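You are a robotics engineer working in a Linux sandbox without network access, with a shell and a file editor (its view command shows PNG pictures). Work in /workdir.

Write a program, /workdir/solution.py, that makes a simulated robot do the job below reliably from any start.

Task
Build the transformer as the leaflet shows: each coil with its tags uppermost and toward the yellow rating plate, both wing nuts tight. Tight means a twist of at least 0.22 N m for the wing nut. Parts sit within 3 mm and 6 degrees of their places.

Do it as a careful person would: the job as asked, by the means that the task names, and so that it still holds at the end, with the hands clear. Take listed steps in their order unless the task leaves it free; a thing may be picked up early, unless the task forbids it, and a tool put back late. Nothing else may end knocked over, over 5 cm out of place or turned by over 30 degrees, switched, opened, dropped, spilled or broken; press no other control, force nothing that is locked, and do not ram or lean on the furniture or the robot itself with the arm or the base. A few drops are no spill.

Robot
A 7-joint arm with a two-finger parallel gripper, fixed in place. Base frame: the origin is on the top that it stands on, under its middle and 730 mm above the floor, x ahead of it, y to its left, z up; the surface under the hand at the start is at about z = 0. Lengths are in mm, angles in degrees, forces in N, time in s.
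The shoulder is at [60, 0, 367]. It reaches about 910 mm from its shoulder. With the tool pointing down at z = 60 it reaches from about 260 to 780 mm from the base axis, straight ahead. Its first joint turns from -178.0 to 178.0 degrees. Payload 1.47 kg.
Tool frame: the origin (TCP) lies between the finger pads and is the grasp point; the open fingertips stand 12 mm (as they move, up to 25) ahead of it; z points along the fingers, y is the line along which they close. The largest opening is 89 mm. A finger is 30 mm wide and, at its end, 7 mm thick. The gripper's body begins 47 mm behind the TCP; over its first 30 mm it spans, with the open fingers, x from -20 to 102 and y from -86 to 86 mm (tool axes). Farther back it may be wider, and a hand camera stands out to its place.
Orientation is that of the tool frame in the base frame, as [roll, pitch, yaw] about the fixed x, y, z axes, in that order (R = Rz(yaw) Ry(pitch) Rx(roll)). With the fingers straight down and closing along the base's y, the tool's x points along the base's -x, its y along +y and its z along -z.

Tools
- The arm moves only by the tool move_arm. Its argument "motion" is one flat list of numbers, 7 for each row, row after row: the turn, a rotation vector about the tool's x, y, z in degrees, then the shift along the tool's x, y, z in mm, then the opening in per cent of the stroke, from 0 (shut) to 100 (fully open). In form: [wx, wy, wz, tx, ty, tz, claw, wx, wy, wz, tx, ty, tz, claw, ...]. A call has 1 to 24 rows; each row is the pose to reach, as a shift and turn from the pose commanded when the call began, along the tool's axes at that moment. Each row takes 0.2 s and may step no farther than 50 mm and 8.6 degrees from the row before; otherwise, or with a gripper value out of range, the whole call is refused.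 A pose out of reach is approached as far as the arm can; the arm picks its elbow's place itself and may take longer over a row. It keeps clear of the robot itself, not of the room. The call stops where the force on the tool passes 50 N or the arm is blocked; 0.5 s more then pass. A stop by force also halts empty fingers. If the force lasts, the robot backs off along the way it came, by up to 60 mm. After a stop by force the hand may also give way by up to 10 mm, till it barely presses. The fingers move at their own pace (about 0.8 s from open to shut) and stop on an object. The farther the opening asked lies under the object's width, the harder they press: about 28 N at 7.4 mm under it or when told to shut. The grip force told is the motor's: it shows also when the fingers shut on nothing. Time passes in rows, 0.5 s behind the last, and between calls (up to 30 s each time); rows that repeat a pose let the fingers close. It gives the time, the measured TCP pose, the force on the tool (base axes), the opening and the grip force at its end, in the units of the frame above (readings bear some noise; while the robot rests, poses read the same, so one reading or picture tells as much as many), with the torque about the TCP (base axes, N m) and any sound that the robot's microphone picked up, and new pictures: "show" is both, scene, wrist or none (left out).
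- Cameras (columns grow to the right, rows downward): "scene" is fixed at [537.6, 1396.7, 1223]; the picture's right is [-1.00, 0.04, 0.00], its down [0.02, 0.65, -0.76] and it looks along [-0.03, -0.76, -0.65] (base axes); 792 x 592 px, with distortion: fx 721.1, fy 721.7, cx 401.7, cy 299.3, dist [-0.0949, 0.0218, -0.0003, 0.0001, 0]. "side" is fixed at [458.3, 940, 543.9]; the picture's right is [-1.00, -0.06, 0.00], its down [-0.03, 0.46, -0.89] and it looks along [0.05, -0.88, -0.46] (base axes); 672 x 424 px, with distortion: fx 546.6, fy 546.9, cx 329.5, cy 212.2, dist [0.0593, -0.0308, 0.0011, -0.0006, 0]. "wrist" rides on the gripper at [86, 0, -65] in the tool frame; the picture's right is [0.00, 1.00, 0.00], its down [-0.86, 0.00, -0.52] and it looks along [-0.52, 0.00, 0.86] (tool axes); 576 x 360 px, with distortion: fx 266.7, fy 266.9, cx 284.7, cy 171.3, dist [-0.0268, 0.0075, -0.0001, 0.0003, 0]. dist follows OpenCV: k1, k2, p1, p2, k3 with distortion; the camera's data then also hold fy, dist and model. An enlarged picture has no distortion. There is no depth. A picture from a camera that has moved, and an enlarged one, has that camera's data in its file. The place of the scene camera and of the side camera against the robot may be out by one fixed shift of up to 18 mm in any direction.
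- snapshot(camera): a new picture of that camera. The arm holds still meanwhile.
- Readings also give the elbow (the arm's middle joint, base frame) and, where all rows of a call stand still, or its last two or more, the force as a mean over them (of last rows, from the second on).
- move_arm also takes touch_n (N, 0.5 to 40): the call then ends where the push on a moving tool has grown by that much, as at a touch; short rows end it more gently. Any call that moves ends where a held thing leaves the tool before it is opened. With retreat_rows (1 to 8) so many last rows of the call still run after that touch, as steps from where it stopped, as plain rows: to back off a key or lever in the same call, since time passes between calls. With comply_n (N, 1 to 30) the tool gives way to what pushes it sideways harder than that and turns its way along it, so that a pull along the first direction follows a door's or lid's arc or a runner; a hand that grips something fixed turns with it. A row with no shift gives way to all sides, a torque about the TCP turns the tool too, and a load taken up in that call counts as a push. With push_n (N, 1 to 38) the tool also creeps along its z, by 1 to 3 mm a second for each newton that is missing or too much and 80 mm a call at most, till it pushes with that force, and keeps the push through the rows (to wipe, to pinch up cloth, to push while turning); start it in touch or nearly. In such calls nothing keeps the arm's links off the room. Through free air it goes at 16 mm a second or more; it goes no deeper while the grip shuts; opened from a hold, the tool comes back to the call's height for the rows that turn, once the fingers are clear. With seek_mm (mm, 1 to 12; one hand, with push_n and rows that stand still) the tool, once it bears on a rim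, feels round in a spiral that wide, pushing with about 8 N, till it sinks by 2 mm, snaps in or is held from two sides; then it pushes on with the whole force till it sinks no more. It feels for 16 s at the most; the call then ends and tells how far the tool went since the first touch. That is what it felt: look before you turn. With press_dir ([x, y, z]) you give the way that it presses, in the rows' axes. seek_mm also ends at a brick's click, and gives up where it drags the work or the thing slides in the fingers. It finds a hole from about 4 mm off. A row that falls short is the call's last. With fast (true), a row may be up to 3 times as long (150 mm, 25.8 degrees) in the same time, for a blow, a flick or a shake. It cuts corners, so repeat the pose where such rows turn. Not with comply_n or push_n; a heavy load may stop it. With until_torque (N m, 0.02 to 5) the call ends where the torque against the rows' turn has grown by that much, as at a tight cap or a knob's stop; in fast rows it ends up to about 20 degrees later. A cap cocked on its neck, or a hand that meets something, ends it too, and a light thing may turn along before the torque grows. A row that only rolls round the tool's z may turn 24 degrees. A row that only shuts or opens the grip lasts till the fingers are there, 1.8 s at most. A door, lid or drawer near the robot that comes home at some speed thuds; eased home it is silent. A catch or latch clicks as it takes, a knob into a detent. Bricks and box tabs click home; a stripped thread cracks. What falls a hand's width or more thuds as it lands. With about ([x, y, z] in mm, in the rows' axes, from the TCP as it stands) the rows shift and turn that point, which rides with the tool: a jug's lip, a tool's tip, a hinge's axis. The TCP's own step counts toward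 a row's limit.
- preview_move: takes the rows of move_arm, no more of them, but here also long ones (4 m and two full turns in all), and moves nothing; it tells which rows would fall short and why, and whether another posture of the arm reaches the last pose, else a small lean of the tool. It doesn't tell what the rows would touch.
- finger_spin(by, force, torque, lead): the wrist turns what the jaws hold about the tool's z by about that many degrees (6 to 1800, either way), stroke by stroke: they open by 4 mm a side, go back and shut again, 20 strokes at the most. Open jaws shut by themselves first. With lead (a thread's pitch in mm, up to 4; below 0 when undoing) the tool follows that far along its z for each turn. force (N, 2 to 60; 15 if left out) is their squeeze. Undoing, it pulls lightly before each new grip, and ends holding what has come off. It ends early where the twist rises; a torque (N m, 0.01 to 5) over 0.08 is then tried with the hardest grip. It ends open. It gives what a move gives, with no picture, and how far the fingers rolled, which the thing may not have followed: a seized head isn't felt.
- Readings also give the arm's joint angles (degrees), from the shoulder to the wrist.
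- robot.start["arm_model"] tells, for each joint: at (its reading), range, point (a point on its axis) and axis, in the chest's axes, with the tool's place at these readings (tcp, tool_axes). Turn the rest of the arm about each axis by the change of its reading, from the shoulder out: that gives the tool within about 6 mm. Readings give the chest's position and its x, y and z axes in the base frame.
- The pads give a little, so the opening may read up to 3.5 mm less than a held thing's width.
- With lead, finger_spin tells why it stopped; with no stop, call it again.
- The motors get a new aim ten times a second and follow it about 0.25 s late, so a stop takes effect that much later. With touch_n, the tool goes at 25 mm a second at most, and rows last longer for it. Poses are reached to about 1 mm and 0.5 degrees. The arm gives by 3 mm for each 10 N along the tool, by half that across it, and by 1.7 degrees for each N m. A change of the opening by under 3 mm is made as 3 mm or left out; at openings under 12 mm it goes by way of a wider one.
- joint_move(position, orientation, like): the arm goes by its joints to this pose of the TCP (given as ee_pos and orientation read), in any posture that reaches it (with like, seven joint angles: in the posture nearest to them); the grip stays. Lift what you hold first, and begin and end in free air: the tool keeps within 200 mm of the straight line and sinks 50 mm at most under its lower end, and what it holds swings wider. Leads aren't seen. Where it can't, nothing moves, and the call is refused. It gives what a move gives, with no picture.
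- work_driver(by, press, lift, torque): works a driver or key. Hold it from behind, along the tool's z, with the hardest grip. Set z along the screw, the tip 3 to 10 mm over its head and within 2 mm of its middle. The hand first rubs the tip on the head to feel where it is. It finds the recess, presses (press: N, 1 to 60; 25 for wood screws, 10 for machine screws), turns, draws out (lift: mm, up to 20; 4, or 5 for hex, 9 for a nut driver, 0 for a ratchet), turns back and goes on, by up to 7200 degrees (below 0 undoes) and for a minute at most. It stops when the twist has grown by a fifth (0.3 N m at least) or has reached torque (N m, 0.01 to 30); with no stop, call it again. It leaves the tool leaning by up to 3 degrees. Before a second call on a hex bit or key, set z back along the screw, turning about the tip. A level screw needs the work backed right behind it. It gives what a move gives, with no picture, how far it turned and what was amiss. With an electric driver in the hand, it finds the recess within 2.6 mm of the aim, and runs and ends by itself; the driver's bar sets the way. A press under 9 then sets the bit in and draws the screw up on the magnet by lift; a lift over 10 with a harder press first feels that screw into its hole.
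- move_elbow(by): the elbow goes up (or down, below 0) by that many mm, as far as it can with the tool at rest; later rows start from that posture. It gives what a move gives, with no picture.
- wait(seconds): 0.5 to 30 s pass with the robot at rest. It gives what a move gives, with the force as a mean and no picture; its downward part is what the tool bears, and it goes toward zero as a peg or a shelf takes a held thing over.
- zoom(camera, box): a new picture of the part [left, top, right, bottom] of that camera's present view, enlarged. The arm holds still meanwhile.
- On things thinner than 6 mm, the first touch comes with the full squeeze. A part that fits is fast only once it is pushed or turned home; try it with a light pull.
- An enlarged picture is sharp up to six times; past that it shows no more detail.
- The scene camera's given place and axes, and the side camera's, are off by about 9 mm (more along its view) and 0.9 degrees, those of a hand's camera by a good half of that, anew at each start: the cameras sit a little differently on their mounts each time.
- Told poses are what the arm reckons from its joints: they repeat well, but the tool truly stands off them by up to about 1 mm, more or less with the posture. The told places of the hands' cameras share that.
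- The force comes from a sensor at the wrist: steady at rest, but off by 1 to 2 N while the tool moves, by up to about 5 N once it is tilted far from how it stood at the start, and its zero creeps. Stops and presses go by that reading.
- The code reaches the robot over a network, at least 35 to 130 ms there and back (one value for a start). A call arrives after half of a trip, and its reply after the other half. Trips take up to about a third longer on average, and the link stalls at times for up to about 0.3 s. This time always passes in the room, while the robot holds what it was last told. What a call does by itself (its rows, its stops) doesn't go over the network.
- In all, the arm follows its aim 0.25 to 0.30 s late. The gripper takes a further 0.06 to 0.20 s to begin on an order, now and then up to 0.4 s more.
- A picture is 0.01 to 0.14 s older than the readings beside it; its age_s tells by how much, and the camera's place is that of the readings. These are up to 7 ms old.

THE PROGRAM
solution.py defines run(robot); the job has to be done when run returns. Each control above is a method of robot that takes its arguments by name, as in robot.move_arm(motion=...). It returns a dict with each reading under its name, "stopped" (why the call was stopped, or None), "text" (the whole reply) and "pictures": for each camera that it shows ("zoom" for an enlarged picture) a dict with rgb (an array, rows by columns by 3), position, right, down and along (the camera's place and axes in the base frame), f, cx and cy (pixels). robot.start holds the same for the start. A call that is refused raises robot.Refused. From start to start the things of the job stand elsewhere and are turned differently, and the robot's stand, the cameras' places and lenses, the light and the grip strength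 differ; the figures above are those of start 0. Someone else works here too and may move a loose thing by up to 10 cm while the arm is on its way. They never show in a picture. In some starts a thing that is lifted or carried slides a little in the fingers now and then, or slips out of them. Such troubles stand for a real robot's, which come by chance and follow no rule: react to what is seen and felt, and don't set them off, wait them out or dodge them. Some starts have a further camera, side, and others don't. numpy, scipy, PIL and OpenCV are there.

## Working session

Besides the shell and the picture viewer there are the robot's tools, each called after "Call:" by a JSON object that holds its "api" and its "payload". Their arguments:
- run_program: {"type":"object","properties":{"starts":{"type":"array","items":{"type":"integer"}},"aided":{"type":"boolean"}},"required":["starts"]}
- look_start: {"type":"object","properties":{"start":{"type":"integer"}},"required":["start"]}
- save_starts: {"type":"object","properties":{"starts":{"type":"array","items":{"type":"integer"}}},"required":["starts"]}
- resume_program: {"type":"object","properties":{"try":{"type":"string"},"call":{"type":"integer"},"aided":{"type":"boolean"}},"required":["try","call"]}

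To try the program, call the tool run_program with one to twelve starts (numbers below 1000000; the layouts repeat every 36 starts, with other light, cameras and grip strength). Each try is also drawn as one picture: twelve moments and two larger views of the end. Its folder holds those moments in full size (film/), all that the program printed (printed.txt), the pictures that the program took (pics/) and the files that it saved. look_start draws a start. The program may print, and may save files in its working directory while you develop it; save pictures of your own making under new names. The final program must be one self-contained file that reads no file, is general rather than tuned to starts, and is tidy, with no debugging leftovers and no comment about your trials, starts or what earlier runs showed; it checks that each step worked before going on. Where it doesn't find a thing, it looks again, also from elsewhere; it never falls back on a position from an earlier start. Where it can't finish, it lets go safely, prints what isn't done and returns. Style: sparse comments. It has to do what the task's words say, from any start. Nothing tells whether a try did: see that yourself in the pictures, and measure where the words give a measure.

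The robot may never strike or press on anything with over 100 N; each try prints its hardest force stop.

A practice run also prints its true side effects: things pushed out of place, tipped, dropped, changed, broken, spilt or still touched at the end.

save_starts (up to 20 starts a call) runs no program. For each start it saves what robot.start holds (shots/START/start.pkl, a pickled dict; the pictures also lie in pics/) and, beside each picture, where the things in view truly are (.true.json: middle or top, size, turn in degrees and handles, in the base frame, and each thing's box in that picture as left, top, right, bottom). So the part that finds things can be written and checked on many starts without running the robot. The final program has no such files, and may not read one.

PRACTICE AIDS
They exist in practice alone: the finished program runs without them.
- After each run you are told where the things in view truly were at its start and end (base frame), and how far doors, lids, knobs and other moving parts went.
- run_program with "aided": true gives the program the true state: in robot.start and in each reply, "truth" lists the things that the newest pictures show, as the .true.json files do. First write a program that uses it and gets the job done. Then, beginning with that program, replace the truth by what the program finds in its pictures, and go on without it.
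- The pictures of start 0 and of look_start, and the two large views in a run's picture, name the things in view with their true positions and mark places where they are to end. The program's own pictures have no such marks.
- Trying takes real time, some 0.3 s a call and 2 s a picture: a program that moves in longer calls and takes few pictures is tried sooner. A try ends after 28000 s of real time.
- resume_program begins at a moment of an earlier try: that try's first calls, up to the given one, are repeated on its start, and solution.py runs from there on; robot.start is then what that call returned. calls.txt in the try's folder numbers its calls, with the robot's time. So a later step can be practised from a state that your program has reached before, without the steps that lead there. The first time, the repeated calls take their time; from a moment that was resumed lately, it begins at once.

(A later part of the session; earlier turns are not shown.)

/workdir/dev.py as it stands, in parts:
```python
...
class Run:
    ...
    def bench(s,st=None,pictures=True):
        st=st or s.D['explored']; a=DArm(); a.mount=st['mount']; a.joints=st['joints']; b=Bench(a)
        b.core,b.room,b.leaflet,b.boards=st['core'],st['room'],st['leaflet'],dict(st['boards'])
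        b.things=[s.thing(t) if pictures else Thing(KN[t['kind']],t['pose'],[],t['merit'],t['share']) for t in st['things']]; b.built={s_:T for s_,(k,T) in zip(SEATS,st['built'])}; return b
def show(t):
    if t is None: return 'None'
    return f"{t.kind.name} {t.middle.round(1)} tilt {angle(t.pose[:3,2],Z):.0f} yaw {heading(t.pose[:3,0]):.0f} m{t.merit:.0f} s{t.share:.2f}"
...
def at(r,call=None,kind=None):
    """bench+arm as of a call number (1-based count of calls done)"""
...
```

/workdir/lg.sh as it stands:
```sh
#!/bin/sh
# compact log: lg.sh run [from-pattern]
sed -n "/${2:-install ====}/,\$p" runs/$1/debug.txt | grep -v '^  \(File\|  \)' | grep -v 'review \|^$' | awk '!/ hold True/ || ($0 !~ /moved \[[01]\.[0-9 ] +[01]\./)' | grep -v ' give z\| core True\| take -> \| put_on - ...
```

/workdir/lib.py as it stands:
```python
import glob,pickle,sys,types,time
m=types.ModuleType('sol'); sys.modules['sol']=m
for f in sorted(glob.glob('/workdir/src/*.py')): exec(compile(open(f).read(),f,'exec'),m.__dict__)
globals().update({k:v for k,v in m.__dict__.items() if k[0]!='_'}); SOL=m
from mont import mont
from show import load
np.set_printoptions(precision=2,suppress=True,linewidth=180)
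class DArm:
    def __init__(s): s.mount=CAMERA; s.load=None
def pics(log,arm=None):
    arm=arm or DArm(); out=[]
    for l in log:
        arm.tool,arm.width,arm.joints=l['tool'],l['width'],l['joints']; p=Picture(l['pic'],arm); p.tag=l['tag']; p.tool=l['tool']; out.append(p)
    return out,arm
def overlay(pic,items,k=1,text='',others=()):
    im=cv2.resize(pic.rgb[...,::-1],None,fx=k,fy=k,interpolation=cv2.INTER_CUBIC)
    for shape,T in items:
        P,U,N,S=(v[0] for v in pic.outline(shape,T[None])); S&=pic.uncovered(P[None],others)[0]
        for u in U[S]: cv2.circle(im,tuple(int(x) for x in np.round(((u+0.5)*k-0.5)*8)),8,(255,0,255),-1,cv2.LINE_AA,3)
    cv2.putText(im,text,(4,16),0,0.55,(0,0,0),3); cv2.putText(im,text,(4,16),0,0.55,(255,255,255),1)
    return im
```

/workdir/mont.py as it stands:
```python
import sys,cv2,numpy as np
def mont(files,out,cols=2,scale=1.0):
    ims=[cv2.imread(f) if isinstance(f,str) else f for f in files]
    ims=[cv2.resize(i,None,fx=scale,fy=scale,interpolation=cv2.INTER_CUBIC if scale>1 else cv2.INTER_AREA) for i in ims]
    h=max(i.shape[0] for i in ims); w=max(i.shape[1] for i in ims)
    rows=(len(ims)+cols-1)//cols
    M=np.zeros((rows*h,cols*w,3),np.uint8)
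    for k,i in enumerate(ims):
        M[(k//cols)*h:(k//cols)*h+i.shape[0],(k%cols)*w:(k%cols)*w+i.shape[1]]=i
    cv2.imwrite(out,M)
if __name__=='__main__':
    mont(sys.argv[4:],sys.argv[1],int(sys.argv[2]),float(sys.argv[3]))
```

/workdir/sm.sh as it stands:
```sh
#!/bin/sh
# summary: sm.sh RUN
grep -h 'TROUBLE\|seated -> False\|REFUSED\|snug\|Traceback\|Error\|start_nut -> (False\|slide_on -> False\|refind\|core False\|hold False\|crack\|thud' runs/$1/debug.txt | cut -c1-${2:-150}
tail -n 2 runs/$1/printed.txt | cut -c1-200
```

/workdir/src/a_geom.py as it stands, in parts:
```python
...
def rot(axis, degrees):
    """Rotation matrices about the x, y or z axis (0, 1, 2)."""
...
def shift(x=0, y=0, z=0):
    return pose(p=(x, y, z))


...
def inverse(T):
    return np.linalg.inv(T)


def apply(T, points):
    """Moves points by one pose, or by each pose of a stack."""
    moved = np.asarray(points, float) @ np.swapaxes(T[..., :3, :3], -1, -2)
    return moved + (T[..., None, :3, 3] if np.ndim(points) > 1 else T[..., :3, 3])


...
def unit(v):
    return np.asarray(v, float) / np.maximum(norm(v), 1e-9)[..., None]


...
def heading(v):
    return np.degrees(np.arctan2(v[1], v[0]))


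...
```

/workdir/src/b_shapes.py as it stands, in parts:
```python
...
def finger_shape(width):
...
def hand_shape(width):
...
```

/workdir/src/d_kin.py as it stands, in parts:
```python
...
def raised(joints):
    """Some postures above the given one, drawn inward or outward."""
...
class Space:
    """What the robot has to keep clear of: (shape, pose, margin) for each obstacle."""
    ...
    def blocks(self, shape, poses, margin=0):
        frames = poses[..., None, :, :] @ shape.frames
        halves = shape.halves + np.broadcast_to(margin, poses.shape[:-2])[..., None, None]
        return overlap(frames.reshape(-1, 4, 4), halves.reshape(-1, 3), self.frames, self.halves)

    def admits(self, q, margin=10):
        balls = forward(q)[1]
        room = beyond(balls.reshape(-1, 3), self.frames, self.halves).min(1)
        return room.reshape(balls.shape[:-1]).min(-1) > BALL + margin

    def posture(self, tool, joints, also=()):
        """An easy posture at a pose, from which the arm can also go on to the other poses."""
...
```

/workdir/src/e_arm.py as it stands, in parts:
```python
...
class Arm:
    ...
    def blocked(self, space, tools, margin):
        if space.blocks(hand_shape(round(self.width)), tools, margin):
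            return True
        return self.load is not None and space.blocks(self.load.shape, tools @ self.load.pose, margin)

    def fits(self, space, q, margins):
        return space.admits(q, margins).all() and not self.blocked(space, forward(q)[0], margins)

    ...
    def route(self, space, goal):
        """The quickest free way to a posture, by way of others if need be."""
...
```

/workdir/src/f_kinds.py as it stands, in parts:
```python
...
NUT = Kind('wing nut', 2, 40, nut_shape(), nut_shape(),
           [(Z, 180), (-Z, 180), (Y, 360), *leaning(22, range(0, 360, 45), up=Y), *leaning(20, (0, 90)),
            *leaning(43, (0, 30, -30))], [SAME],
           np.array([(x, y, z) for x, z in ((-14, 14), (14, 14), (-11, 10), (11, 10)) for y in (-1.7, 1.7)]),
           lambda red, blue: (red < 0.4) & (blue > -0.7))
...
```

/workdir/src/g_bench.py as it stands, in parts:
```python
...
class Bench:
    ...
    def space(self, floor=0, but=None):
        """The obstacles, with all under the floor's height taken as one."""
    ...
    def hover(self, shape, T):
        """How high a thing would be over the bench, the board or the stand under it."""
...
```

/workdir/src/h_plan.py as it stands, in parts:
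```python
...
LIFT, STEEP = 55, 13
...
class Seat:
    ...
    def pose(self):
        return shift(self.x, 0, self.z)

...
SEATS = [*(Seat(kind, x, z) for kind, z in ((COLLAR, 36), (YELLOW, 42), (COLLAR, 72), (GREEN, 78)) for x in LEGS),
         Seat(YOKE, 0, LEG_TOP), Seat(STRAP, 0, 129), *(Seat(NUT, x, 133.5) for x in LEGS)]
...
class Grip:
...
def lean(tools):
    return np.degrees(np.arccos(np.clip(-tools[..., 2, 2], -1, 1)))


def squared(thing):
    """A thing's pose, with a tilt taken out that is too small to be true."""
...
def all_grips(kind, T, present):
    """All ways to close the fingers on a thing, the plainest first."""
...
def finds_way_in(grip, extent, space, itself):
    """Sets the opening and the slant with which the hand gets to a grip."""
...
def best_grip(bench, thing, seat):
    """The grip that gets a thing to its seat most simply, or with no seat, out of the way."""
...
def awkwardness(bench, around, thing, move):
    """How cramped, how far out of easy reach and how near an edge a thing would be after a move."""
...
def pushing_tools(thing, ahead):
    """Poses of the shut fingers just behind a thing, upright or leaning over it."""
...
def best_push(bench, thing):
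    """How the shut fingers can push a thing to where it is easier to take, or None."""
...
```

Call:
{"api": "run_program", "payload": {"starts": [36,37,71,67]}}

```text
start 36: the program ran to its end; ended at 895 s after 516 calls; force stops 0; side effects: none; picture: runs/024_start36/film.png
truly, at the start (base frame, mm): fibre collar middle [534.0, 195.0, 19.0], turned -135.0 degrees; fibre collar middle [590.0, 251.0, 19.0], turned -135.0 degrees; yellow coil middle [685.0, 393.0, 19.0], turned -172.0 degrees; green coil middle [617.0, 178.0, 21.0], turned -144.0 degrees; fibre collar middle [277.0, -23.0, 19.0], turned -133.0 degrees; fibre collar middle [222.0, -81.0, 19.0], turned -133.0 degrees; yellow coil middle [377.0, -113.0, 24.0], turned -167.0 degrees; green coil middle [295.0, -150.0, 21.0], turned -133.0 degrees; laminated yoke middle [735.0, 151.0, 16.0], turned 48.0 degrees; clamp strap middle [222.0, -205.0, 20.0], turned -43.0 degrees; wing nut middle [787.0, 295.0, 8.0], turned 141.0 degrees; wing nut middle [193.0, -265.0, 11.0], turned -160.0 degrees; transformer core middle [445.0, 50.0, 70.0], turned -135.0 degrees; transformer leaflet middle [565.0, -187.0, 133.0], turned -132.0 degrees; coil board middle [626.0, 223.0, 10.0], turned -135.0 degrees; yoke board middle [252.0, -116.0, 10.0], turned -133.0 degrees
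truly, at the end (base frame, mm): fibre collar middle [420.0, 25.0, 39.0], turned -135.0 degrees; fibre collar middle [471.0, 75.0, 39.0], turned -45.0 degrees; yellow coil middle [416.0, 29.0, 57.0], turned -135.0 degrees; green coil middle [416.0, 29.0, 90.0], turned -135.0 degrees; fibre collar middle [471.0, 76.0, 75.0], turned 137.0 degrees; fibre collar middle [420.0, 25.0, 75.0], turned -135.0 degrees; yellow coil middle [467.0, 79.0, 57.0], turned -133.0 degrees; green coil middle [467.0, 79.0, 90.0], turned -135.0 degrees; laminated yoke middle [446.0, 50.0, 117.0], turned 45.0 degrees; clamp strap middle [446.0, 50.0, 131.0], turned 45.0 degrees; wing nut middle [420.0, 24.0, 144.0], turned -83.0 degrees; wing nut middle [471.0, 75.0, 144.0], turned -82.0 degrees; transformer core middle [445.0, 50.0, 70.0], turned -135.0 degrees; transformer leaflet middle [565.0, -187.0, 133.0], turned -132.0 degrees; yoke board middle [252.0, -116.0, 10.0], turned -133.0 degrees; coil board middle [626.0, 223.0, 10.0], turned -135.0 degrees
explored t=109 pics=43 things=12 boards=2 leaflet=True
t=894 real=1109 cpu=171 calls=516

start 37: the program ran to its end; ended at 938 s after 571 calls; force stops 0; side effects: none; picture: runs/024_start37/film.png
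truly, at the start (base frame, mm): fibre collar middle [242.0, 411.0, 19.0], turned -89.0 degrees; fibre collar middle [241.0, 491.0, 19.0], turned -89.0 degrees; yellow coil middle [385.0, 480.0, 24.0], turned -174.0 degrees; green coil middle [390.0, 678.0, 12.0], turned 120.0 degrees; fibre collar middle [230.0, 46.0, 19.0], turned -96.0 degrees; fibre collar middle [222.0, -33.0, 19.0], turned -96.0 degrees; yellow coil middle [351.0, 24.0, 24.0], turned 83.0 degrees; green coil middle [321.0, -43.0, 21.0], turned -96.0 degrees; laminated yoke middle [202.0, 640.0, 19.0], turned -37.0 degrees; clamp strap middle [298.0, -131.0, 20.0], turned -6.0 degrees; wing nut middle [408.0, 558.0, 8.0], turned 92.0 degrees; wing nut middle [390.0, -48.0, 7.0], turned -137.0 degrees; coil board middle [286.0, 496.0, 10.0], turned -89.0 degrees; transformer core middle [280.0, 250.0, 70.0], turned -90.0 degrees; transformer leaflet middle [563.0, 365.0, 133.0], turned -88.0 degrees
truly, at the end (base frame, mm): fibre collar middle [280.0, 214.0, 39.0], turned -91.0 degrees; fibre collar middle [280.0, 286.0, 39.0], turned 0.0 degrees; yellow coil middle [275.0, 286.0, 57.0], turned -90.0 degrees; green coil middle [274.0, 214.0, 90.0], turned -90.0 degrees; fibre collar middle [280.0, 286.0, 75.0], turned 90.0 degrees; fibre collar middle [280.0, 214.0, 75.0], turned -90.0 degrees; yellow coil middle [274.0, 214.0, 57.0], turned -90.0 degrees; green coil middle [275.0, 286.0, 90.0], turned -90.0 degrees; laminated yoke middle [280.0, 250.0, 117.0], turned -90.0 degrees; clamp strap middle [280.0, 251.0, 131.0], turned -90.0 degrees; wing nut middle [280.0, 286.0, 144.0], turned 147.0 degrees; wing nut middle [280.0, 214.0, 144.0], turned -70.0 degrees; transformer core middle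 [280.0, 250.0, 70.0], turned -90.0 degrees; yoke board middle [267.0, -43.0, 10.0], turned -96.0 degrees; transformer leaflet middle [563.0, 365.0, 133.0], turned -88.0 degrees; coil board middle [286.0, 496.0, 10.0], turned -89.0 degrees
explored t=110 pics=42 things=12 boards=2 leaflet=True
TROUBLE approach no way to the part
t=938 real=1168 cpu=181 calls=571

start 71: the program ran to its end; ended at 832 s after 534 calls; force stops 0; side effects: none; picture: runs/024_start71/film.png
truly, at the start (base frame, mm): fibre collar middle [515.0, -240.0, 19.0], turned 180.0 degrees; fibre collar middle [595.0, -240.0, 19.0], turned 180.0 degrees; yellow coil middle [515.0, -340.0, 24.0], turned 180.0 degrees; green coil middle [751.0, -194.0, 18.0], turned -109.0 degrees; fibre collar middle [183.0, -233.0, 19.0], turned 177.0 degrees; fibre collar middle [103.0, -229.0, 19.0], turned 177.0 degrees; yellow coil middle [174.0, -381.0, 24.0], turned 31.0 degrees; green coil middle [97.0, -328.0, 21.0], turned 177.0 degrees; laminated yoke middle [760.0, -376.0, 18.0], turned 168.0 degrees; clamp strap middle [8.0, -308.0, 20.0], turned -93.0 degrees; wing nut middle [746.0, -302.0, 8.0], turned 147.0 degrees; wing nut middle [-46.0, -386.0, 7.0], turned 63.0 degrees; transformer core middle [350.0, -280.0, 70.0], turned 180.0 degrees; yoke board middle [96.0, -273.0, 10.0], turned 177.0 degrees; transformer leaflet middle [411.0, -539.0, 133.0], turned 180.0 degrees
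truly, at the end (base frame, mm): fibre collar middle [314.0, -280.0, 39.0], turned -180.0 degrees; fibre collar middle [386.0, -280.0, 39.0], turned -180.0 degrees; yellow coil middle [314.0, -274.0, 57.0], turned 180.0 degrees; green coil middle [314.0, -274.0, 90.0], turned -180.0 degrees; fibre collar middle [386.0, -280.0, 75.0], turned -91.0 degrees; fibre collar middle [314.0, -280.0, 75.0], turned -180.0 degrees; yellow coil middle [386.0, -274.0, 57.0], turned -180.0 degrees; green coil middle [386.0, -274.0, 90.0], turned 179.0 degrees; laminated yoke middle [350.0, -280.0, 117.0], turned 0.0 degrees; clamp strap middle [350.0, -280.0, 131.0], turned 180.0 degrees; wing nut middle [746.0, -302.0, 8.0], turned 147.0 degrees; wing nut middle [386.0, -280.0, 144.0], turned -122.0 degrees; coil board middle [600.0, -285.0, 10.0], turned 180.0 degrees; transformer core middle [350.0, -280.0, 70.0], turned -180.0 degrees
explored t=134 pics=58 things=12 boards=2 leaflet=True
TROUBLE put_on the part slipped out
TROUBLE choose no way to take the wing nut
TROUBLE choose no way to take the wing nut
TROUBLE choose no way to take the wing nut
TROUBLE choose no way to take the wing nut
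TROUBLE choose no way to take the wing nut
TROUBLE choose no way to take the wing nut
TROUBLE choose no way to take the wing nut
TROUBLE choose no way to take the wing nut
TROUBLE choose no way to take the wing nut
TROUBLE choose no way to take the wing nut
TROUBLE choose no way to take the wing nut
TROUBLE choose no way to take the wing nut
TROUBLE choose no way to take the wing nut
TROUBLE choose no way to take the wing nut
TROUBLE choose no way to take the wing nut
TROUBLE choose no way to take the wing nut
TROUBLE choose no way to take the wing nut
TROUBLE choose no way to take the wing nut
Not finished: the wing nut would not go on. Not put on: wing nut.
t=832 real=1039 cpu=211 calls=534

start 67: the program ran to its end; ended at 1056 s after 617 calls; force stops 0; side effects: none; picture: runs/024_start67/film.png
truly, at the start (base frame, mm): fibre collar middle [463.0, 195.0, 19.0], turned -135.0 degrees; fibre collar middle [520.0, 251.0, 19.0], turned -135.0 degrees; yellow coil middle [533.0, 354.0, 24.0], turned 128.0 degrees; green coil middle [597.0, 221.0, 21.0], turned -112.0 degrees; fibre collar middle [230.0, -39.0, 19.0], turned -135.0 degrees; fibre collar middle [173.0, -95.0, 19.0], turned -135.0 degrees; yellow coil middle [341.0, -160.0, 22.0], turned 141.0 degrees; green coil middle [159.0, -321.0, 12.0], turned -35.0 degrees; laminated yoke middle [689.0, 305.0, 13.0], turned -47.0 degrees; clamp strap middle [170.0, -219.0, 20.0], turned -45.0 degrees; wing nut middle [454.0, 305.0, 8.0], turned 20.0 degrees; wing nut middle [95.0, -145.0, 20.0], turned -135.0 degrees; transformer leaflet middle [629.0, -104.0, 133.0], turned -138.0 degrees; yoke board middle [202.0, -131.0, 10.0], turned -135.0 degrees; transformer core middle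 [375.0, 50.0, 70.0], turned -135.0 degrees
truly, at the end (base frame, mm): fibre collar middle [400.0, 75.0, 39.0], turned -45.0 degrees; fibre collar middle [349.0, 24.0, 39.0], turned -135.0 degrees; yellow coil middle [397.0, 79.0, 57.0], turned -135.0 degrees; green coil middle [345.0, 29.0, 90.0], turned -136.0 degrees; fibre collar middle [400.0, 75.0, 75.0], turned -45.0 degrees; fibre collar middle [349.0, 24.0, 75.0], turned -45.0 degrees; yellow coil middle [345.0, 28.0, 57.0], turned -137.0 degrees; green coil middle [396.0, 79.0, 90.0], turned -135.0 degrees; laminated yoke middle [375.0, 50.0, 117.0], turned 45.0 degrees; clamp strap middle [375.0, 50.0, 131.0], turned 45.0 degrees; wing nut middle [349.0, 24.0, 144.0], turned -83.0 degrees; wing nut middle [400.0, 75.0, 144.0], turned -81.0 degrees; transformer core middle [375.0, 50.0, 70.0], turned -135.0 degrees; yoke board middle [202.0, -131.0, 10.0], turned -135.0 degrees; transformer leaflet middle [629.0, -104.0, 133.0], turned -138.0 degrees; coil board middle [555.0, 223.0, 10.0], turned -135.0 degrees
explored t=129 pics=43 things=12 boards=2 leaflet=True
TROUBLE approach no way to the part
TROUBLE advance the part is not seen on its seat
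t=1056 real=1418 cpu=248 calls=617
```

```bash
cd /workdir; for s in 36 37 71 67; do echo == $s; ./sm.sh 024_start$s 170 | uniq -f2 | grep -v '^TROUBLE' | head -24; done
```

```text
== 36
[384 631s] snug -> True slack 0.0 J7 84.4 [0.04, 0.0, -0.07, 0.09, 0.12, 0.1, 0.15, 0.2, 0.23, 0.22, 0.22, 0.35]
[483 847s] snug -> True slack -0.01 J7 82.2 [0.0, 0.04, -0.01, -0.06, 0.14, 0.15, 0.14, 0.22, 0.26, 0.29, 0.26, 0.32]
[497 867s] snug -> True slack 0.0 J7 -86.5 [-0.01, 0.0, 0.0, 0.0, 0.01, 0.0, 0.06, 0.25, 0.33]
[500 870s] seated -> False [-0.2 -0.   0.1] [ 0.1  1.1 56.2] m8 s0.44 p169
[512 888s] snug -> True slack -0.01 J7 -92.8 [-0.01, 0.0, 0.01, 0.0, 0.0, 0.0, -0.01, 0.05, 0.39]
explored t=109 pics=43 things=12 boards=2 leaflet=True
t=894 real=1109 cpu=171 calls=516
== 37
[145 237s] approach TROUBLE no way to the part
[446 708s] snug -> True slack -0.01 J7 76.3 [0.03, -0.01, -0.05, 0.12, 0.09, 0.11, 0.17, 0.21, 0.16, 0.2, 0.23, 0.35]
[540 894s] snug -> True slack 0.0 J7 92.9 [0.01, -0.02, 0.0, -0.06, 0.12, 0.15, 0.12, 0.14, 0.15, 0.21, 0.24, 0.34]
[552 911s] snug -> True slack 0.01 J7 -96.2 [0.0, 0.0, 0.01, 0.01, 0.0, 0.0, 0.01, 0.16, 0.37]
[555 914s] seated -> False [-0.5 -0.6  2.1] [-0.8  0.1 30. ] m9 s0.48 p176
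[567 932s] snug -> True slack 0.01 J7 -66.1 [-0.01, 0.02, 0.01, 0.0, 0.01, -0.17, 0.3, 0.3, 0.46]
t=938 real=1168 cpu=181 calls=571
== 71
[273 429s] put_on TROUBLE the part slipped out
[460 756s] snug -> True slack 0.01 J7 79.0 [0.01, -0.06, 0.09, 0.11, 0.17, 0.19, 0.17, 0.19, 0.23, 0.24, 0.33, 0.35]
[463 759s] choose TROUBLE no way to take the wing nut
Not finished: the wing nut would not go on. Not put on: wing nut.
t=832 real=1039 cpu=211 calls=534
== 67
[57 129s] approach TROUBLE no way to the part
[491 814s] snug -> True slack -0.03 J7 84.4 [0.01, -0.03, -0.09, 0.06, 0.11, 0.12, 0.15, 0.12, 0.2, 0.17, 0.22, 0.32]
[585 1014s] snug -> True slack -0.03 J7 72.6 [0.01, -0.03, 0.01, 0.07, 0.12, 0.13, 0.12, 0.19, 0.2, 0.2, 0.27, 0.3]
[588 1017s] seated -> False [ 1.1 -1.2  0.2] [-5.4 -1.  61. ] m25 s0.51 p207
[588 1017s] advance TROUBLE the part is not seen on its seat
[603 1039s] snug -> True slack -0.04 J7 -86.5 [-0.03, -0.03, -0.02, -0.02, -0.03, -0.03, -0.04, 0.04, 0.25, 0.29]
[613 1051s] snug -> True slack -0.02 J7 -93.1 [0.25, 0.29, -0.03, -0.03, -0.03, -0.03, -0.03, -0.02, 0.07, 0.36]
t=1056 real=1418 cpu=248 calls=617
```

```bash
cd /workdir && cat dev.py; cat /tmp/t20.py; cat resume.py
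```

```text
from lib import *
import glob
KN={k.name:k for k in (*KINDS,CORE)}
class Run:
    def __init__(s,tag):
        s.dir=sorted(glob.glob(f'/workdir/runs/{tag}' if '_' in str(tag) else f'/workdir/runs/*_start{tag}'))[-1]
        s.D=pickle.load(open(s.dir+'/dev.pkl','rb')); s.cache={}
    def pic(s,i,mount=None,load=False):
        d=s.D['pics'][i]; a=DArm(); a.load=True if load or d.get('load') else None; a.tool,a.width,a.joints=d['tool'],d['width'],d['joints']; a.mount=s.D.get('explored',d)['mount'] if mount is None else mount
        p=Picture(dict(rgb=cv2.imdecode(d['png'],1),f=d['f'],cx=d['cx'],cy=d['cy']),a); p.index=i%len(s.D['pics']); return p
    def thing(s,t): return Thing(KN[t['kind']],t['pose'],[s.pic(i) for i in t['pics']],t['merit'],t['share'])
    def bench(s,st=None,pictures=True):
        st=st or s.D['explored']; a=DArm(); a.mount=st['mount']; a.joints=st['joints']; b=Bench(a)
        b.core,b.room,b.leaflet,b.boards=st['core'],st['room'],st['leaflet'],dict(st['boards'])
        b.things=[s.thing(t) if pictures else Thing(KN[t['kind']],t['pose'],[],t['merit'],t['share']) for t in st['things']]; b.built={s_:T for s_,(k,T) in zip(SEATS,st['built'])}; return b
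def show(t):
    if t is None: return 'None'
    return f"{t.kind.name} {t.middle.round(1)} tilt {angle(t.pose[:3,2],Z):.0f} yaw {heading(t.pose[:3,0]):.0f} m{t.merit:.0f} s{t.share:.2f}"
def crop(pic,thing,k=1,text=''):
    return overlay(pic,[thing.body],k,text)
def at(r,call=None,kind=None):
    """bench+arm as of a call number (1-based count of calls done)"""
    D=r.D; call=call or len(D['calls'])
    st=[e for e in D['events'] if e[0]=='state' and e[2]<=call][-1][1]; b=r.bench(st,pictures=False)
    rep=[c[2] for c in D['calls'][:call] if 'ee_pos' in c[2]][-1]
    a=Arm.__new__(Arm); a.mount=st['mount']; a.opening=0; a.load=None; a.refused=[]; a.note(rep); b.arm=a
    if kind:
        h=[e for e in D['events'] if e[0]=='held' and D['pics'][e[2]]['call']<=call][-1]; a.load=Load(kind.shape,h[1]['after'],a.width)
        m=apply(a.tool@a.load.pose,kind.shape.middle); b.things=[t for t in b.things if t.kind is not kind or norm((t.middle-m)[:2])>30]
    return b,a

TN={'collar':'fibre collar','yoke':'laminated yoke','strap':'clamp strap','core':'transformer core'}
def truth_err(r,i,kind,T):
    """error of a pose against the truth logged with picture i: middle, tilt"""
    c=r.D['calls'][r.D['pics'][i]['call']-1][2].get('truth',[]); m=apply(T,kind.shape.middle)
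    c=[t for t in c if t['name']==TN.get(kind.name,kind.name)]
    if not c: return np.full(3,np.nan),np.nan
    t=min(c,key=lambda t:norm(np.array(t['centre'])-m)); tl=angle(T[:3,2],Z)
    return m-t['centre'],min(abs(tl-t['tilt']),abs(180-tl-t['tilt']))
import sys; sys.path.insert(0,'/workdir')
from dev import *
def G(g): return None if g is None else f"cost {g.cost:.0f} {'push' if g.pinch is None else 'XYZ'[g.pinch.axis.argmax()]} lean {lean(g.tool):.0f} tcp {g.tool[:3,3].round()} open {g.opening} slant {g.slant} {'graze' if g.grazing else ''} {'' if g.push is None else g.push.round()}"
for tag in sys.argv[1:]:
  r=Run(tag); b=r.bench(pictures=False); b.arm.tool=forward(b.arm.joints)[0]
  b.things=[t for t in b.things if t.kind is NUT]
  for seat in SEATS[:10]: b.built[seat]=seat.pose
  for t in list(b.things):
    for k in range(5):
      t0=time.time(); g=best_grip(b,t,SEATS[10]) or best_push(b,t)
      info=''
      if g and g.pinch:
        held=g.pinch.held(g.tool,squared(t)); P=free_place(b,NUT,held,g.pinch.width); info=f'stage up {P[2,:3]} lean {lean(P@inverse(held)):.0f} at {apply(held,g.pinch.centre).round(0)}'
      print(tag,show(t),f'roll {t.pose[2,0]:.2f} r{norm((t.middle-SHOULDER)[:2]):.0f}',G(g),info,f'{time.time()-t0:.1f}s')
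      if g is None or g.pinch: break
      t.pose=shift(*g.push-5*unit(g.push))@t.pose
      t.pose=shift(z=-b.hover(NUT.shape,t.pose))@t.pose
"""resume.py RUN SEAT [extra.py]: builds a solution that resumes RUN at the start of that seat's install"""
import sys,pickle,base64,glob,os
D=pickle.load(open(f'/workdir/runs/{sys.argv[1]}/dev.pkl','rb')); k=int(sys.argv[2])
e=[e for e in D['events'] if e[0]=='state' and len(e[1]['built'])==k][0]
src=''.join(open(f).read() for f in sorted(glob.glob('/workdir/src/*.py')))
tail=open('/workdir/dev_tail.py').read().replace('#MORE',f'''
import base64
def _explore(b):
    st = pickle.loads(base64.b64decode({base64.b64encode(pickle.dumps(e[1]))!r})); KN = {{k.name: k for k in KINDS}}
    b.core, b.room, b.leaflet, b.boards, b.arm.mount = st['core'], st['room'], st['leaflet'], st['boards'], st['mount']
    b.things = [Thing(KN[t['kind']], t['pose'], [], t['merit'], t['share']) for t in st['things']]
    b.built = {{s: T for s, (k, T) in zip(SEATS, st['built'])}}; DEV['explored'] = state(b); b.arm.opening = b.arm.width
Bench.explore = _explore; Arm.unwind = lambda a: None
_install = Job.install
Job.install = lambda j, s: _install(j, s) if SEATS.index(s) >= {k} else None
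'''+(open(sys.argv[3]).read() if len(sys.argv)>3 else ''))
open('/workdir/solution.py','w').write(src+tail)
n=e[2]
while D['calls'][n-1][0]=='zoom': n-=1
print('resume at call',n+len(open(f'/workdir/runs/{sys.argv[1]}/calls.txt').readlines())-len(D['calls']))
```

```bash
cd /workdir && cat lib.py | head -40; cat > /tmp/t21.py <<'E'
import sys; sys.path.insert(0,'/workdir')
from dev import *
r=Run('024_start71'); b,a=at(r,463)
print([show(t) for t in b.things], {k:(v[:3,3].round(),heading(v[:3,0])) for k,v in b.boards.items()}, b.room[:3,3], b.leaflet[:3,3])
t=b.things[0]; print(t.pose.round(2), b.hover(NUT.shape,t.pose))
T=squared(t); space,itself=b.space(but=t),Space([(NUT.shape,T,1)])
from collections import Counter
C=Counter()
for g in all_grips(NUT,T,a.tool):
    k=('XYZ'[g.pinch.axis.argmax()],g.grazing,round(lean(g.tool)/10)*10)
    if space.blocks(finger_shape(round(g.pinch.width)), g.tool): C[k,'fing']+=1; continue
    ext=2*np.abs(apply(inverse(g.tool)@T,NUT.shape.vertices)[:,1]).max()
    if not finds_way_in(g,ext,space,itself): C[k,'way']+=1; continue
    if space.posture(g.raised(LIFT),a.joints,[g.tool]) is None: C[k,'post']+=1; continue
    C[k,'ok']+=1
for k in sorted(C): print(k,C[k])
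print(best_push(b,t))
around=b.space(-20,t); print(awkwardness(b,around,t,np.zeros(3)))
for bearing in range(0,360,20):
    m=75*rot(2,bearing)@X
    steps=np.array([shift(*s*m) for s in np.linspace(.2,1,5)])
    res=[]
    for tool in pushing_tools(t,unit(m)):
        g=Grip(0,None,tool,push=m); way=np.r_[[g.raised(h) for h in (LIFT,25,0)],steps@tool]
        res.append('B' if space.blocks(hand_shape(0),way) else 'P' if space.posture(way[0],a.joints,way[[2,-1]]) is None else 'ok')
    print(bearing,round(awkwardness(b,around,t,m)+.15*75),around.blocks(NUT.shape,shift(z=3)@steps@t.pose,-1.5),''.join(res))
E
python /tmp/t21.py; sed -n '/^class Space/,$p' src/d_kin.py
```

```text
import glob,pickle,sys,types,time
m=types.ModuleType('sol'); sys.modules['sol']=m
for f in sorted(glob.glob('/workdir/src/*.py')): exec(compile(open(f).read(),f,'exec'),m.__dict__)
globals().update({k:v for k,v in m.__dict__.items() if k[0]!='_'}); SOL=m
from mont import mont
from show import load
np.set_printoptions(precision=2,suppress=True,linewidth=180)
class DArm:
    def __init__(s): s.mount=CAMERA; s.load=None
def pics(log,arm=None):
    arm=arm or DArm(); out=[]
    for l in log:
        arm.tool,arm.width,arm.joints=l['tool'],l['width'],l['joints']; p=Picture(l['pic'],arm); p.tag=l['tag']; p.tool=l['tool']; out.append(p)
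    return out,arm
def overlay(pic,items,k=1,text='',others=()):
    im=cv2.resize(pic.rgb[...,::-1],None,fx=k,fy=k,interpolation=cv2.INTER_CUBIC)
    for shape,T in items:
        P,U,N,S=(v[0] for v in pic.outline(shape,T[None])); S&=pic.uncovered(P[None],others)[0]
        for u in U[S]: cv2.circle(im,tuple(int(x) for x in np.round(((u+0.5)*k-0.5)*8)),8,(255,0,255),-1,cv2.LINE_AA,3)
    cv2.putText(im,text,(4,16),0,0.55,(0,0,0),3); cv2.putText(im,text,(4,16),0,0.55,(255,255,255),1)
    return im
[] {-1: (array([ 601., -284.,    0.]), np.float64(179.8670881509556)), 1: (array([  96., -274.,    0.]), np.float64(176.2997613077182))} [ 347.63 -285.91    0.  ] [ 410.48 -538.73    0.  ]
class Space:
    """What the robot has to keep clear of: (shape, pose, margin) for each obstacle."""

    def __init__(self, obstacles):
        self.frames = np.concatenate([T @ shape.frames for shape, T, _ in obstacles])
        self.halves = np.concatenate([shape.halves + margin for shape, _, margin in obstacles])

    def blocks(self, shape, poses, margin=0):
        frames = poses[..., None, :, :] @ shape.frames
        halves = shape.halves + np.broadcast_to(margin, poses.shape[:-2])[..., None, None]
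        return overlap(frames.reshape(-1, 4, 4), halves.reshape(-1, 3), self.frames, self.halves)

    def admits(self, q, margin=10):
        balls = forward(q)[1]
        room = beyond(balls.reshape(-1, 3), self.frames, self.halves).min(1)
        return room.reshape(balls.shape[:-1]).min(-1) > BALL + margin

    def posture(self, tool, joints, also=()):
        """An easy posture at a pose, from which the arm can also go on to the other poses."""
        q = solutions(tool)
        if not len(q):
            return None
        q = q[self.admits(q)]
        for best in q[np.argsort(strain(q) + 0.1 * np.abs(q - joints).sum(1))][:24:6]:
            further = [nearest(other, best) for other in also]
            if all(p is not None and self.admits(p) for p in further):
                return best
        return None

Traceback (most recent call last):
  File "/tmp/t21.py", line 5, in <module>
    t=b.things[0]; print(t.pose.round(2), b.hover(NUT.shape,t.pose))
      ~~~~~~~~^^^
IndexError: list index out of range
```

```bash
cd /workdir && ./lg.sh 024_start37 "======== yellow" 200 | grep -B8 -A12 TROUBLE | head -40; ./lg.sh 024_start67 "==== collar" 200 | grep -B3 -A12 'no way' | head -30
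```

```text
[121 204s] choose -> yellow coil [384.5 479.3  24.2] tilt 0 yaw -174 m299 s0.83 p[9, 18] cost 12 X lean 0 tcp [385.1 473.8  33.8] open 64 slant 0  
[124 208s] add yellow coil [383.8 479.4  24.3] tilt 0 yaw -174 m274 s0.81 p[9, 18, 60]
[140 230s] slide_on slide 44 lean 0 off [  0.   -0.2 108. ]
[141 232s] feel_down -> True z 0.0 F [0.  0.  0.1]
[142 234s] feel_down -> True z 0.3 F [-0.1  0.   0. ]
[145 237s] seated -> True [-0.1  0.1  0.8] [-0.2 -0.4 -0.5] m118 s0.78 p68
[145 237s] install ======== yellow coil 36 42
[145 237s] choose -> yellow coil [350.2  24.1  24.2] tilt 0 yaw 84 m257 s0.83 p[30, 38] cost 18 X lean 0 tcp [344.7  24.7  33.7] open 57 slant 0  
[145 237s] approach TROUBLE no way to the part
[146 239s] look_about (['yellow coil'], array([350.2,  24.1,  24.2]))
[147 243s] look_at -> (True, (array([350.2,  24.1,   0. ]), -35, 380))
[149 243s] add strap [ 297.4 -131.4   19.4] tilt 0 yaw 175 m219 s0.88 p[41, 70]
[150 243s] add yellow coil [350.3  24.7  24.3] tilt 1 yaw 83 m192 s0.78 p[71]
[150 243s] choose -> yellow coil [350.3  24.7  24.3] tilt 1 yaw 83 m192 s0.78 p[71] cost 22 X lean 0 tcp [344.8  25.3  33.9] open 57 slant 0  
[153 249s] add yellow coil [350.   24.5  24.2] tilt 0 yaw 83 m225 s0.82 p[71, 72]
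[171 274s] slide_on slide 44 lean 1 off [ -0.2  -0.4 108.2]
[172 276s] feel_down -> True z 0.1 F [ 0.6 -0.1 -0.2]
[173 277s] feel_down -> True z 0.5 F [ 0.5  0.  -0.1]
[176 281s] seated -> True [-0.4 -0.6  0.6] [-1.  -0.1 -0.3] m113 s0.77 p80
[176 281s] install ======== collar -36 72
[176 281s] choose -> collar [229.2  45.7  19.4] tilt 0 yaw 84 m208 s0.84 p[32, 40] cost 26 Y lean 0 tcp [229.2  45.7  36.3] open 62 slant 0  
[57 129s] install ======== collar -36 36
[57 129s] choose -> collar [519.5 250.1  20.5] tilt 0 yaw -45 m166 s0.71 p[13, 23] cost 10 Y lean 0 tcp [519.5 250.1  37.4] open 62 slant 0  
[57 129s] approach TROUBLE no way to the part
[58 147s] look_about (['collar'], array([519.5, 250.1,  20.5]))
[60 158s] look_at -> (True, (array([519.5, 250.1,   0. ]), -35, 380))
[62 158s] add collar [518.7 250.9  22.1] tilt 3 yaw -45 m164 s0.76 p[44]
[62 158s] choose -> collar [463.  194.1  19.7] tilt 1 yaw 135 m165 s0.72 p[12, 22] cost 11 Y lean 0 tcp [463.  194.1  36.6] open 62 slant 0  
[66 172s] add collar [462.9 194.3  19.7] tilt 0 yaw 45 m176 s0.76 p[12, 22, 45]
[81 190s] slide_on slide 41 lean 0 off [  0.   -0.2 108.8]
[82 193s]   stop: move_arm stopped in row 10: the force on the tool changed by as much as was ask  [-0.1 -0.1  1. ]
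[82 193s] lower -> short 2.8 z 122.6 F [-0.1 -0.1  1. ]
[84 195s] feel_down -> True z 0.3 F [-1.2 -2.2  0. ]
[85 197s] feel_down -> True z 0.5 F [-0.7 -1.6  0.2]
[88 201s] seated -> True [-0.3  1.1  1.8] [ 0.8  0.1 -0.1] m110 s0.80 p53
[88 201s] install ======== collar 36 36
```

```bash
cd /workdir && sed -i "s/b,a=at(r,463)/b,a=at(r,463); b=r.bench([e for e in r.D['events'] if e[0]=='state' and len(e[1]['built'])==11][0][1],pictures=False); b.arm=a/" /tmp/t21.py && python /tmp/t21.py; cat > /tmp/t22.py <<'E'
import sys; sys.path.insert(0,'/workdir')
from dev import *
for tag,call,k in (('024_start37',145,3),('024_start67',57,0)):
    r=Run(tag); _,a=at(r,call); b=r.bench([e for e in r.D['events'] if e[0]=='state' and len(e[1]['built'])==k][0][1],pictures=False); b.arm=a
    seat=SEATS[k]; gs={t:best_grip(b,t,seat) for t in b.things if t.kind is seat.kind}; t=min(gs,key=lambda t:gs[t].cost); g=gs[t]
    tool=g.raised(LIFT); sp=b.space(45); q=b.space().posture(tool,a.joints,[g.tool])
    print(tag,show(t),a.blocked(sp,tool,0),a.width,q,a.joints,[a.fits(sp,a.joints,m) for m in (0,-2,-8,-15)], None if q is None else ([a.fits(sp,q,m) for m in (0,-2,-5,-8)],sp.admits(q,0)))
    t0=time.time(); print(None if q is None else a.route(sp,q),time.time()-t0)
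E
python /tmp/t22.py; sed -n '1,/^class Space/p' src/d_kin.py
```

```text
['wing nut [ 746.1 -302.4    7.6] tilt 90 yaw 147 m69 s0.71'] {-1: (array([ 601., -284.,    0.]), np.float64(179.8670881509556)), 1: (array([  96., -274.,    0.]), np.float64(176.2997613077182))} [ 347.63 -285.91    0.  ] [ 410.48 -538.73    0.  ]
[[  -0.84    0.01    0.54  740.44]
 [   0.54    0.      0.84 -311.3 ]
 [   0.      1.     -0.01    7.68]
 [   0.      0.      0.      1.  ]] 0.1292177536921022
(('X', True, 0), 'fing') 14
(('X', True, 10), 'fing') 28
(('X', True, 20), 'fing') 20
(('X', True, 30), 'fing') 12
(('X', True, 40), 'fing') 12
(('Z', True, 0), 'fing') 2
(('Z', True, 10), 'fing') 4
None
135.979244194227
0 180 False BBPPBBPPBBPPBBPP
20 167 False BBPPBBPPBBPPBBPP
40 147 False BBPPBBPPBBPPBBPP
60 123 False BBPPBBPPBBPPBBPP
80 120 False BBPPBBPPBBPPBBPP
100 121 True BBPPBBPPBBokokBBokok
120 103 True BBPPBBokokBBokokBBokok
140 90 True BBPPBBokokBBokokBBokok
160 87 True BBPPBBokokBBokokBBPok
180 94 True BBPPBBokokBBokokBBokok
200 110 True BBPPBBokokBBokokBBokok
220 132 True BBPPBBPPBBokokBBPP
240 157 True BBPPBBPPBBPPBBBB
260 181 True BBPPBBPPBBPPBBPP
280 178 False BBPPBBPPBBPPBBPP
300 173 False BBPPBBPPBBPPBBPP
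320 183 False BBPPBBPPBBPPBBPP
340 186 False BBPPBBPPBBPPBBPP
024_start37 yellow coil [350.2  24.1  24.2] tilt 0 yaw 84 m257 s0.83 False 57.6 None [  44.8   -8.     7.8  150.1    2.1   37.5 -129.4] [True, True, True, True] None
None 1.9073486328125e-06
024_start67 collar [519.5 250.1  20.5] tilt 0 yaw -45 m166 s0.71 False 88.8 [ 30.96  31.9   -2.41 115.98   2.39  32.16  72.  ] [  -5.2  -39.3  -27.7  150.1  153.   -51.4 -153. ] [True, True, True, True] ([True, True, True, True], np.True_)
None 2.3301546573638916
# ---------------------------------------------------------------- kinematics

SHOULDER = np.array([60, 0, 367.0])
UPPER_ARM = np.array([52.5, 0, 293])
FOREARM = np.array([-77.5, 0, 342.5])
WRIST_TO_TCP = np.array([-76, 0, 246.9])
JOINT_LOW = np.array([-175, -116, -175, -3, -175, -90, -175])
JOINT_HIGH = np.array([175, 118, 175, 181, 175, 145, 175])
BALL = 54


def forward(q):
    """The tool's poses at these joint angles, and the middles of balls that cover the arm."""
    q = np.asarray(q, float)
    R3 = rot(2, q[..., 0]) @ rot(1, q[..., 1]) @ rot(2, q[..., 2])
    R4 = R3 @ rot(1, q[..., 3])
    R5 = R4 @ rot(2, q[..., 4])
    R6 = R5 @ rot(1, q[..., 5])
    elbow = SHOULDER + R3 @ UPPER_ARM
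    wrist = elbow + R4 @ FOREARM
    balls = [elbow + R3 @ (0, y, 0) for y in (-45, 45)]
    balls += [elbow + R4 @ (-77.5, 0, z) for z in (90, 170, 250)]
    balls += [wrist + R5 @ (0, y, 0) for y in (-40, 40)]
    balls += [wrist + R6 @ (-76, 0, z) for z in (10, 70)]
    return pose(R6 @ rot(2, q[..., 6] + 180), wrist + R6 @ WRIST_TO_TCP), np.stack(balls, -2)


def solutions(tool):
    """Joint angles that reach a pose, sampled over the last joint."""
    q7 = np.arange(-168, 169, 3.0)
    R6 = tool[:3, :3] @ rot(2, -q7 - 180)
    reach = tool[:3, 3] - R6 @ WRIST_TO_TCP - SHOULDER
    a, b = norm(UPPER_ARM), norm(FOREARM)
    cosine = (norm(reach) ** 2 - a * a - b * b) / (2 * a * b)
    q4 = np.degrees(np.arccos(np.clip(cosine, -1, 1))) + angle(UPPER_ARM, FOREARM)
    reach4 = rot(1, -q4) @ UPPER_ARM + FOREARM
    reach6 = np.einsum('nji,nj->ni', R6, reach)
    sine = -reach6[:, 1] / reach4[:, 0]
    real = (np.abs(cosine) < 0.985) & (np.abs(sine) < 0.97)
    q4, q7, R6, reach4, reach6, sine = (v[real] for v in (q4, q7, R6, reach4, reach6, sine))
    found = []
    for q5 in (np.degrees(np.arcsin(sine)), wrap(180 - np.degrees(np.arcsin(sine)))):
        q6 = wrap(heading((reach4[:, 2], reach4[:, 0] * np.cos(np.radians(q5))))
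                  - heading((reach6[:, 2], reach6[:, 0])))
        R3 = R6 @ rot(1, -q6) @ rot(2, -q5) @ rot(1, -q4)
        q1, q3 = heading((R3[:, 0, 2], R3[:, 1, 2])), heading((-R3[:, 2, 0], R3[:, 2, 1]))
        q2 = np.degrees(np.arccos(np.clip(R3[:, 2, 2], -1, 1)))
        found += [np.c_[q1, q2, q3, q4, q5, q6, q7],
                  np.c_[wrap(q1 + 180), -q2, wrap(q3 + 180), q4, q5, q6, q7]]
    q = np.concatenate(found)
    return q[((q > JOINT_LOW + 6) & (q < JOINT_HIGH - 6)).all(1)]


def strain(q):
    """How awkward postures are: near a joint's limit, twisted, or with the elbow low."""
    room = np.minimum(q - JOINT_LOW, JOINT_HIGH - q)
    elbow = (rot(1, q[:, 1]) @ rot(2, q[:, 2]) @ UPPER_ARM)[:, 2]
    return (10 * np.maximum(18 - room, 0).sum(1) + 0.5 * (297 - elbow)
            + 0.6 * np.abs(q[:, 2]) + 0.3 * np.abs(q[:, 4]))


def nearest(tool, joints):
    """The posture at a pose that is nearest to the given one, or None if all are far from it."""
    q = solutions(tool)
    far = norm(q - joints)
    return q[far.argmin()] if len(q) and far.min() < 70 else None


def raised(joints):
    """Some postures above the given one, drawn inward or outward."""
    tool = forward(joints)[0]
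    inward = unit((SHOULDER - tool[:3, 3]) * (1, 1, 0))
    moves = ((70, 0), (70, 70), (150, 0), (150, 90), (150, -60), (240, 0), (240, 150), (0, 130))
    found = (nearest(shift(*(min(rise, 340 - tool[2, 3]) * Z + pull * inward)) @ tool, joints)
             for rise, pull in moves)
    return [q for q in found if q is not None]


def scattered(joints):
    """Some postures about the given one, with the tool higher or farther out."""
    q = joints + np.random.default_rng(0).normal(size=(200, 7)) * (15, 15, 15, 15, 25, 20, 30)
    q = q[((q > JOINT_LOW + 6) & (q < JOINT_HIGH - 6)).all(1)]
    moves = forward(q)[0][:, :3, 3] - forward(joints)[0][:3, 3]
    outward = unit((forward(joints)[0][:3, 3] - SHOULDER) * (1, 1, 0))
    return q[np.argsort(-unit(moves) @ (Z + 0.3 * outward))[:15]]


class Space:
```

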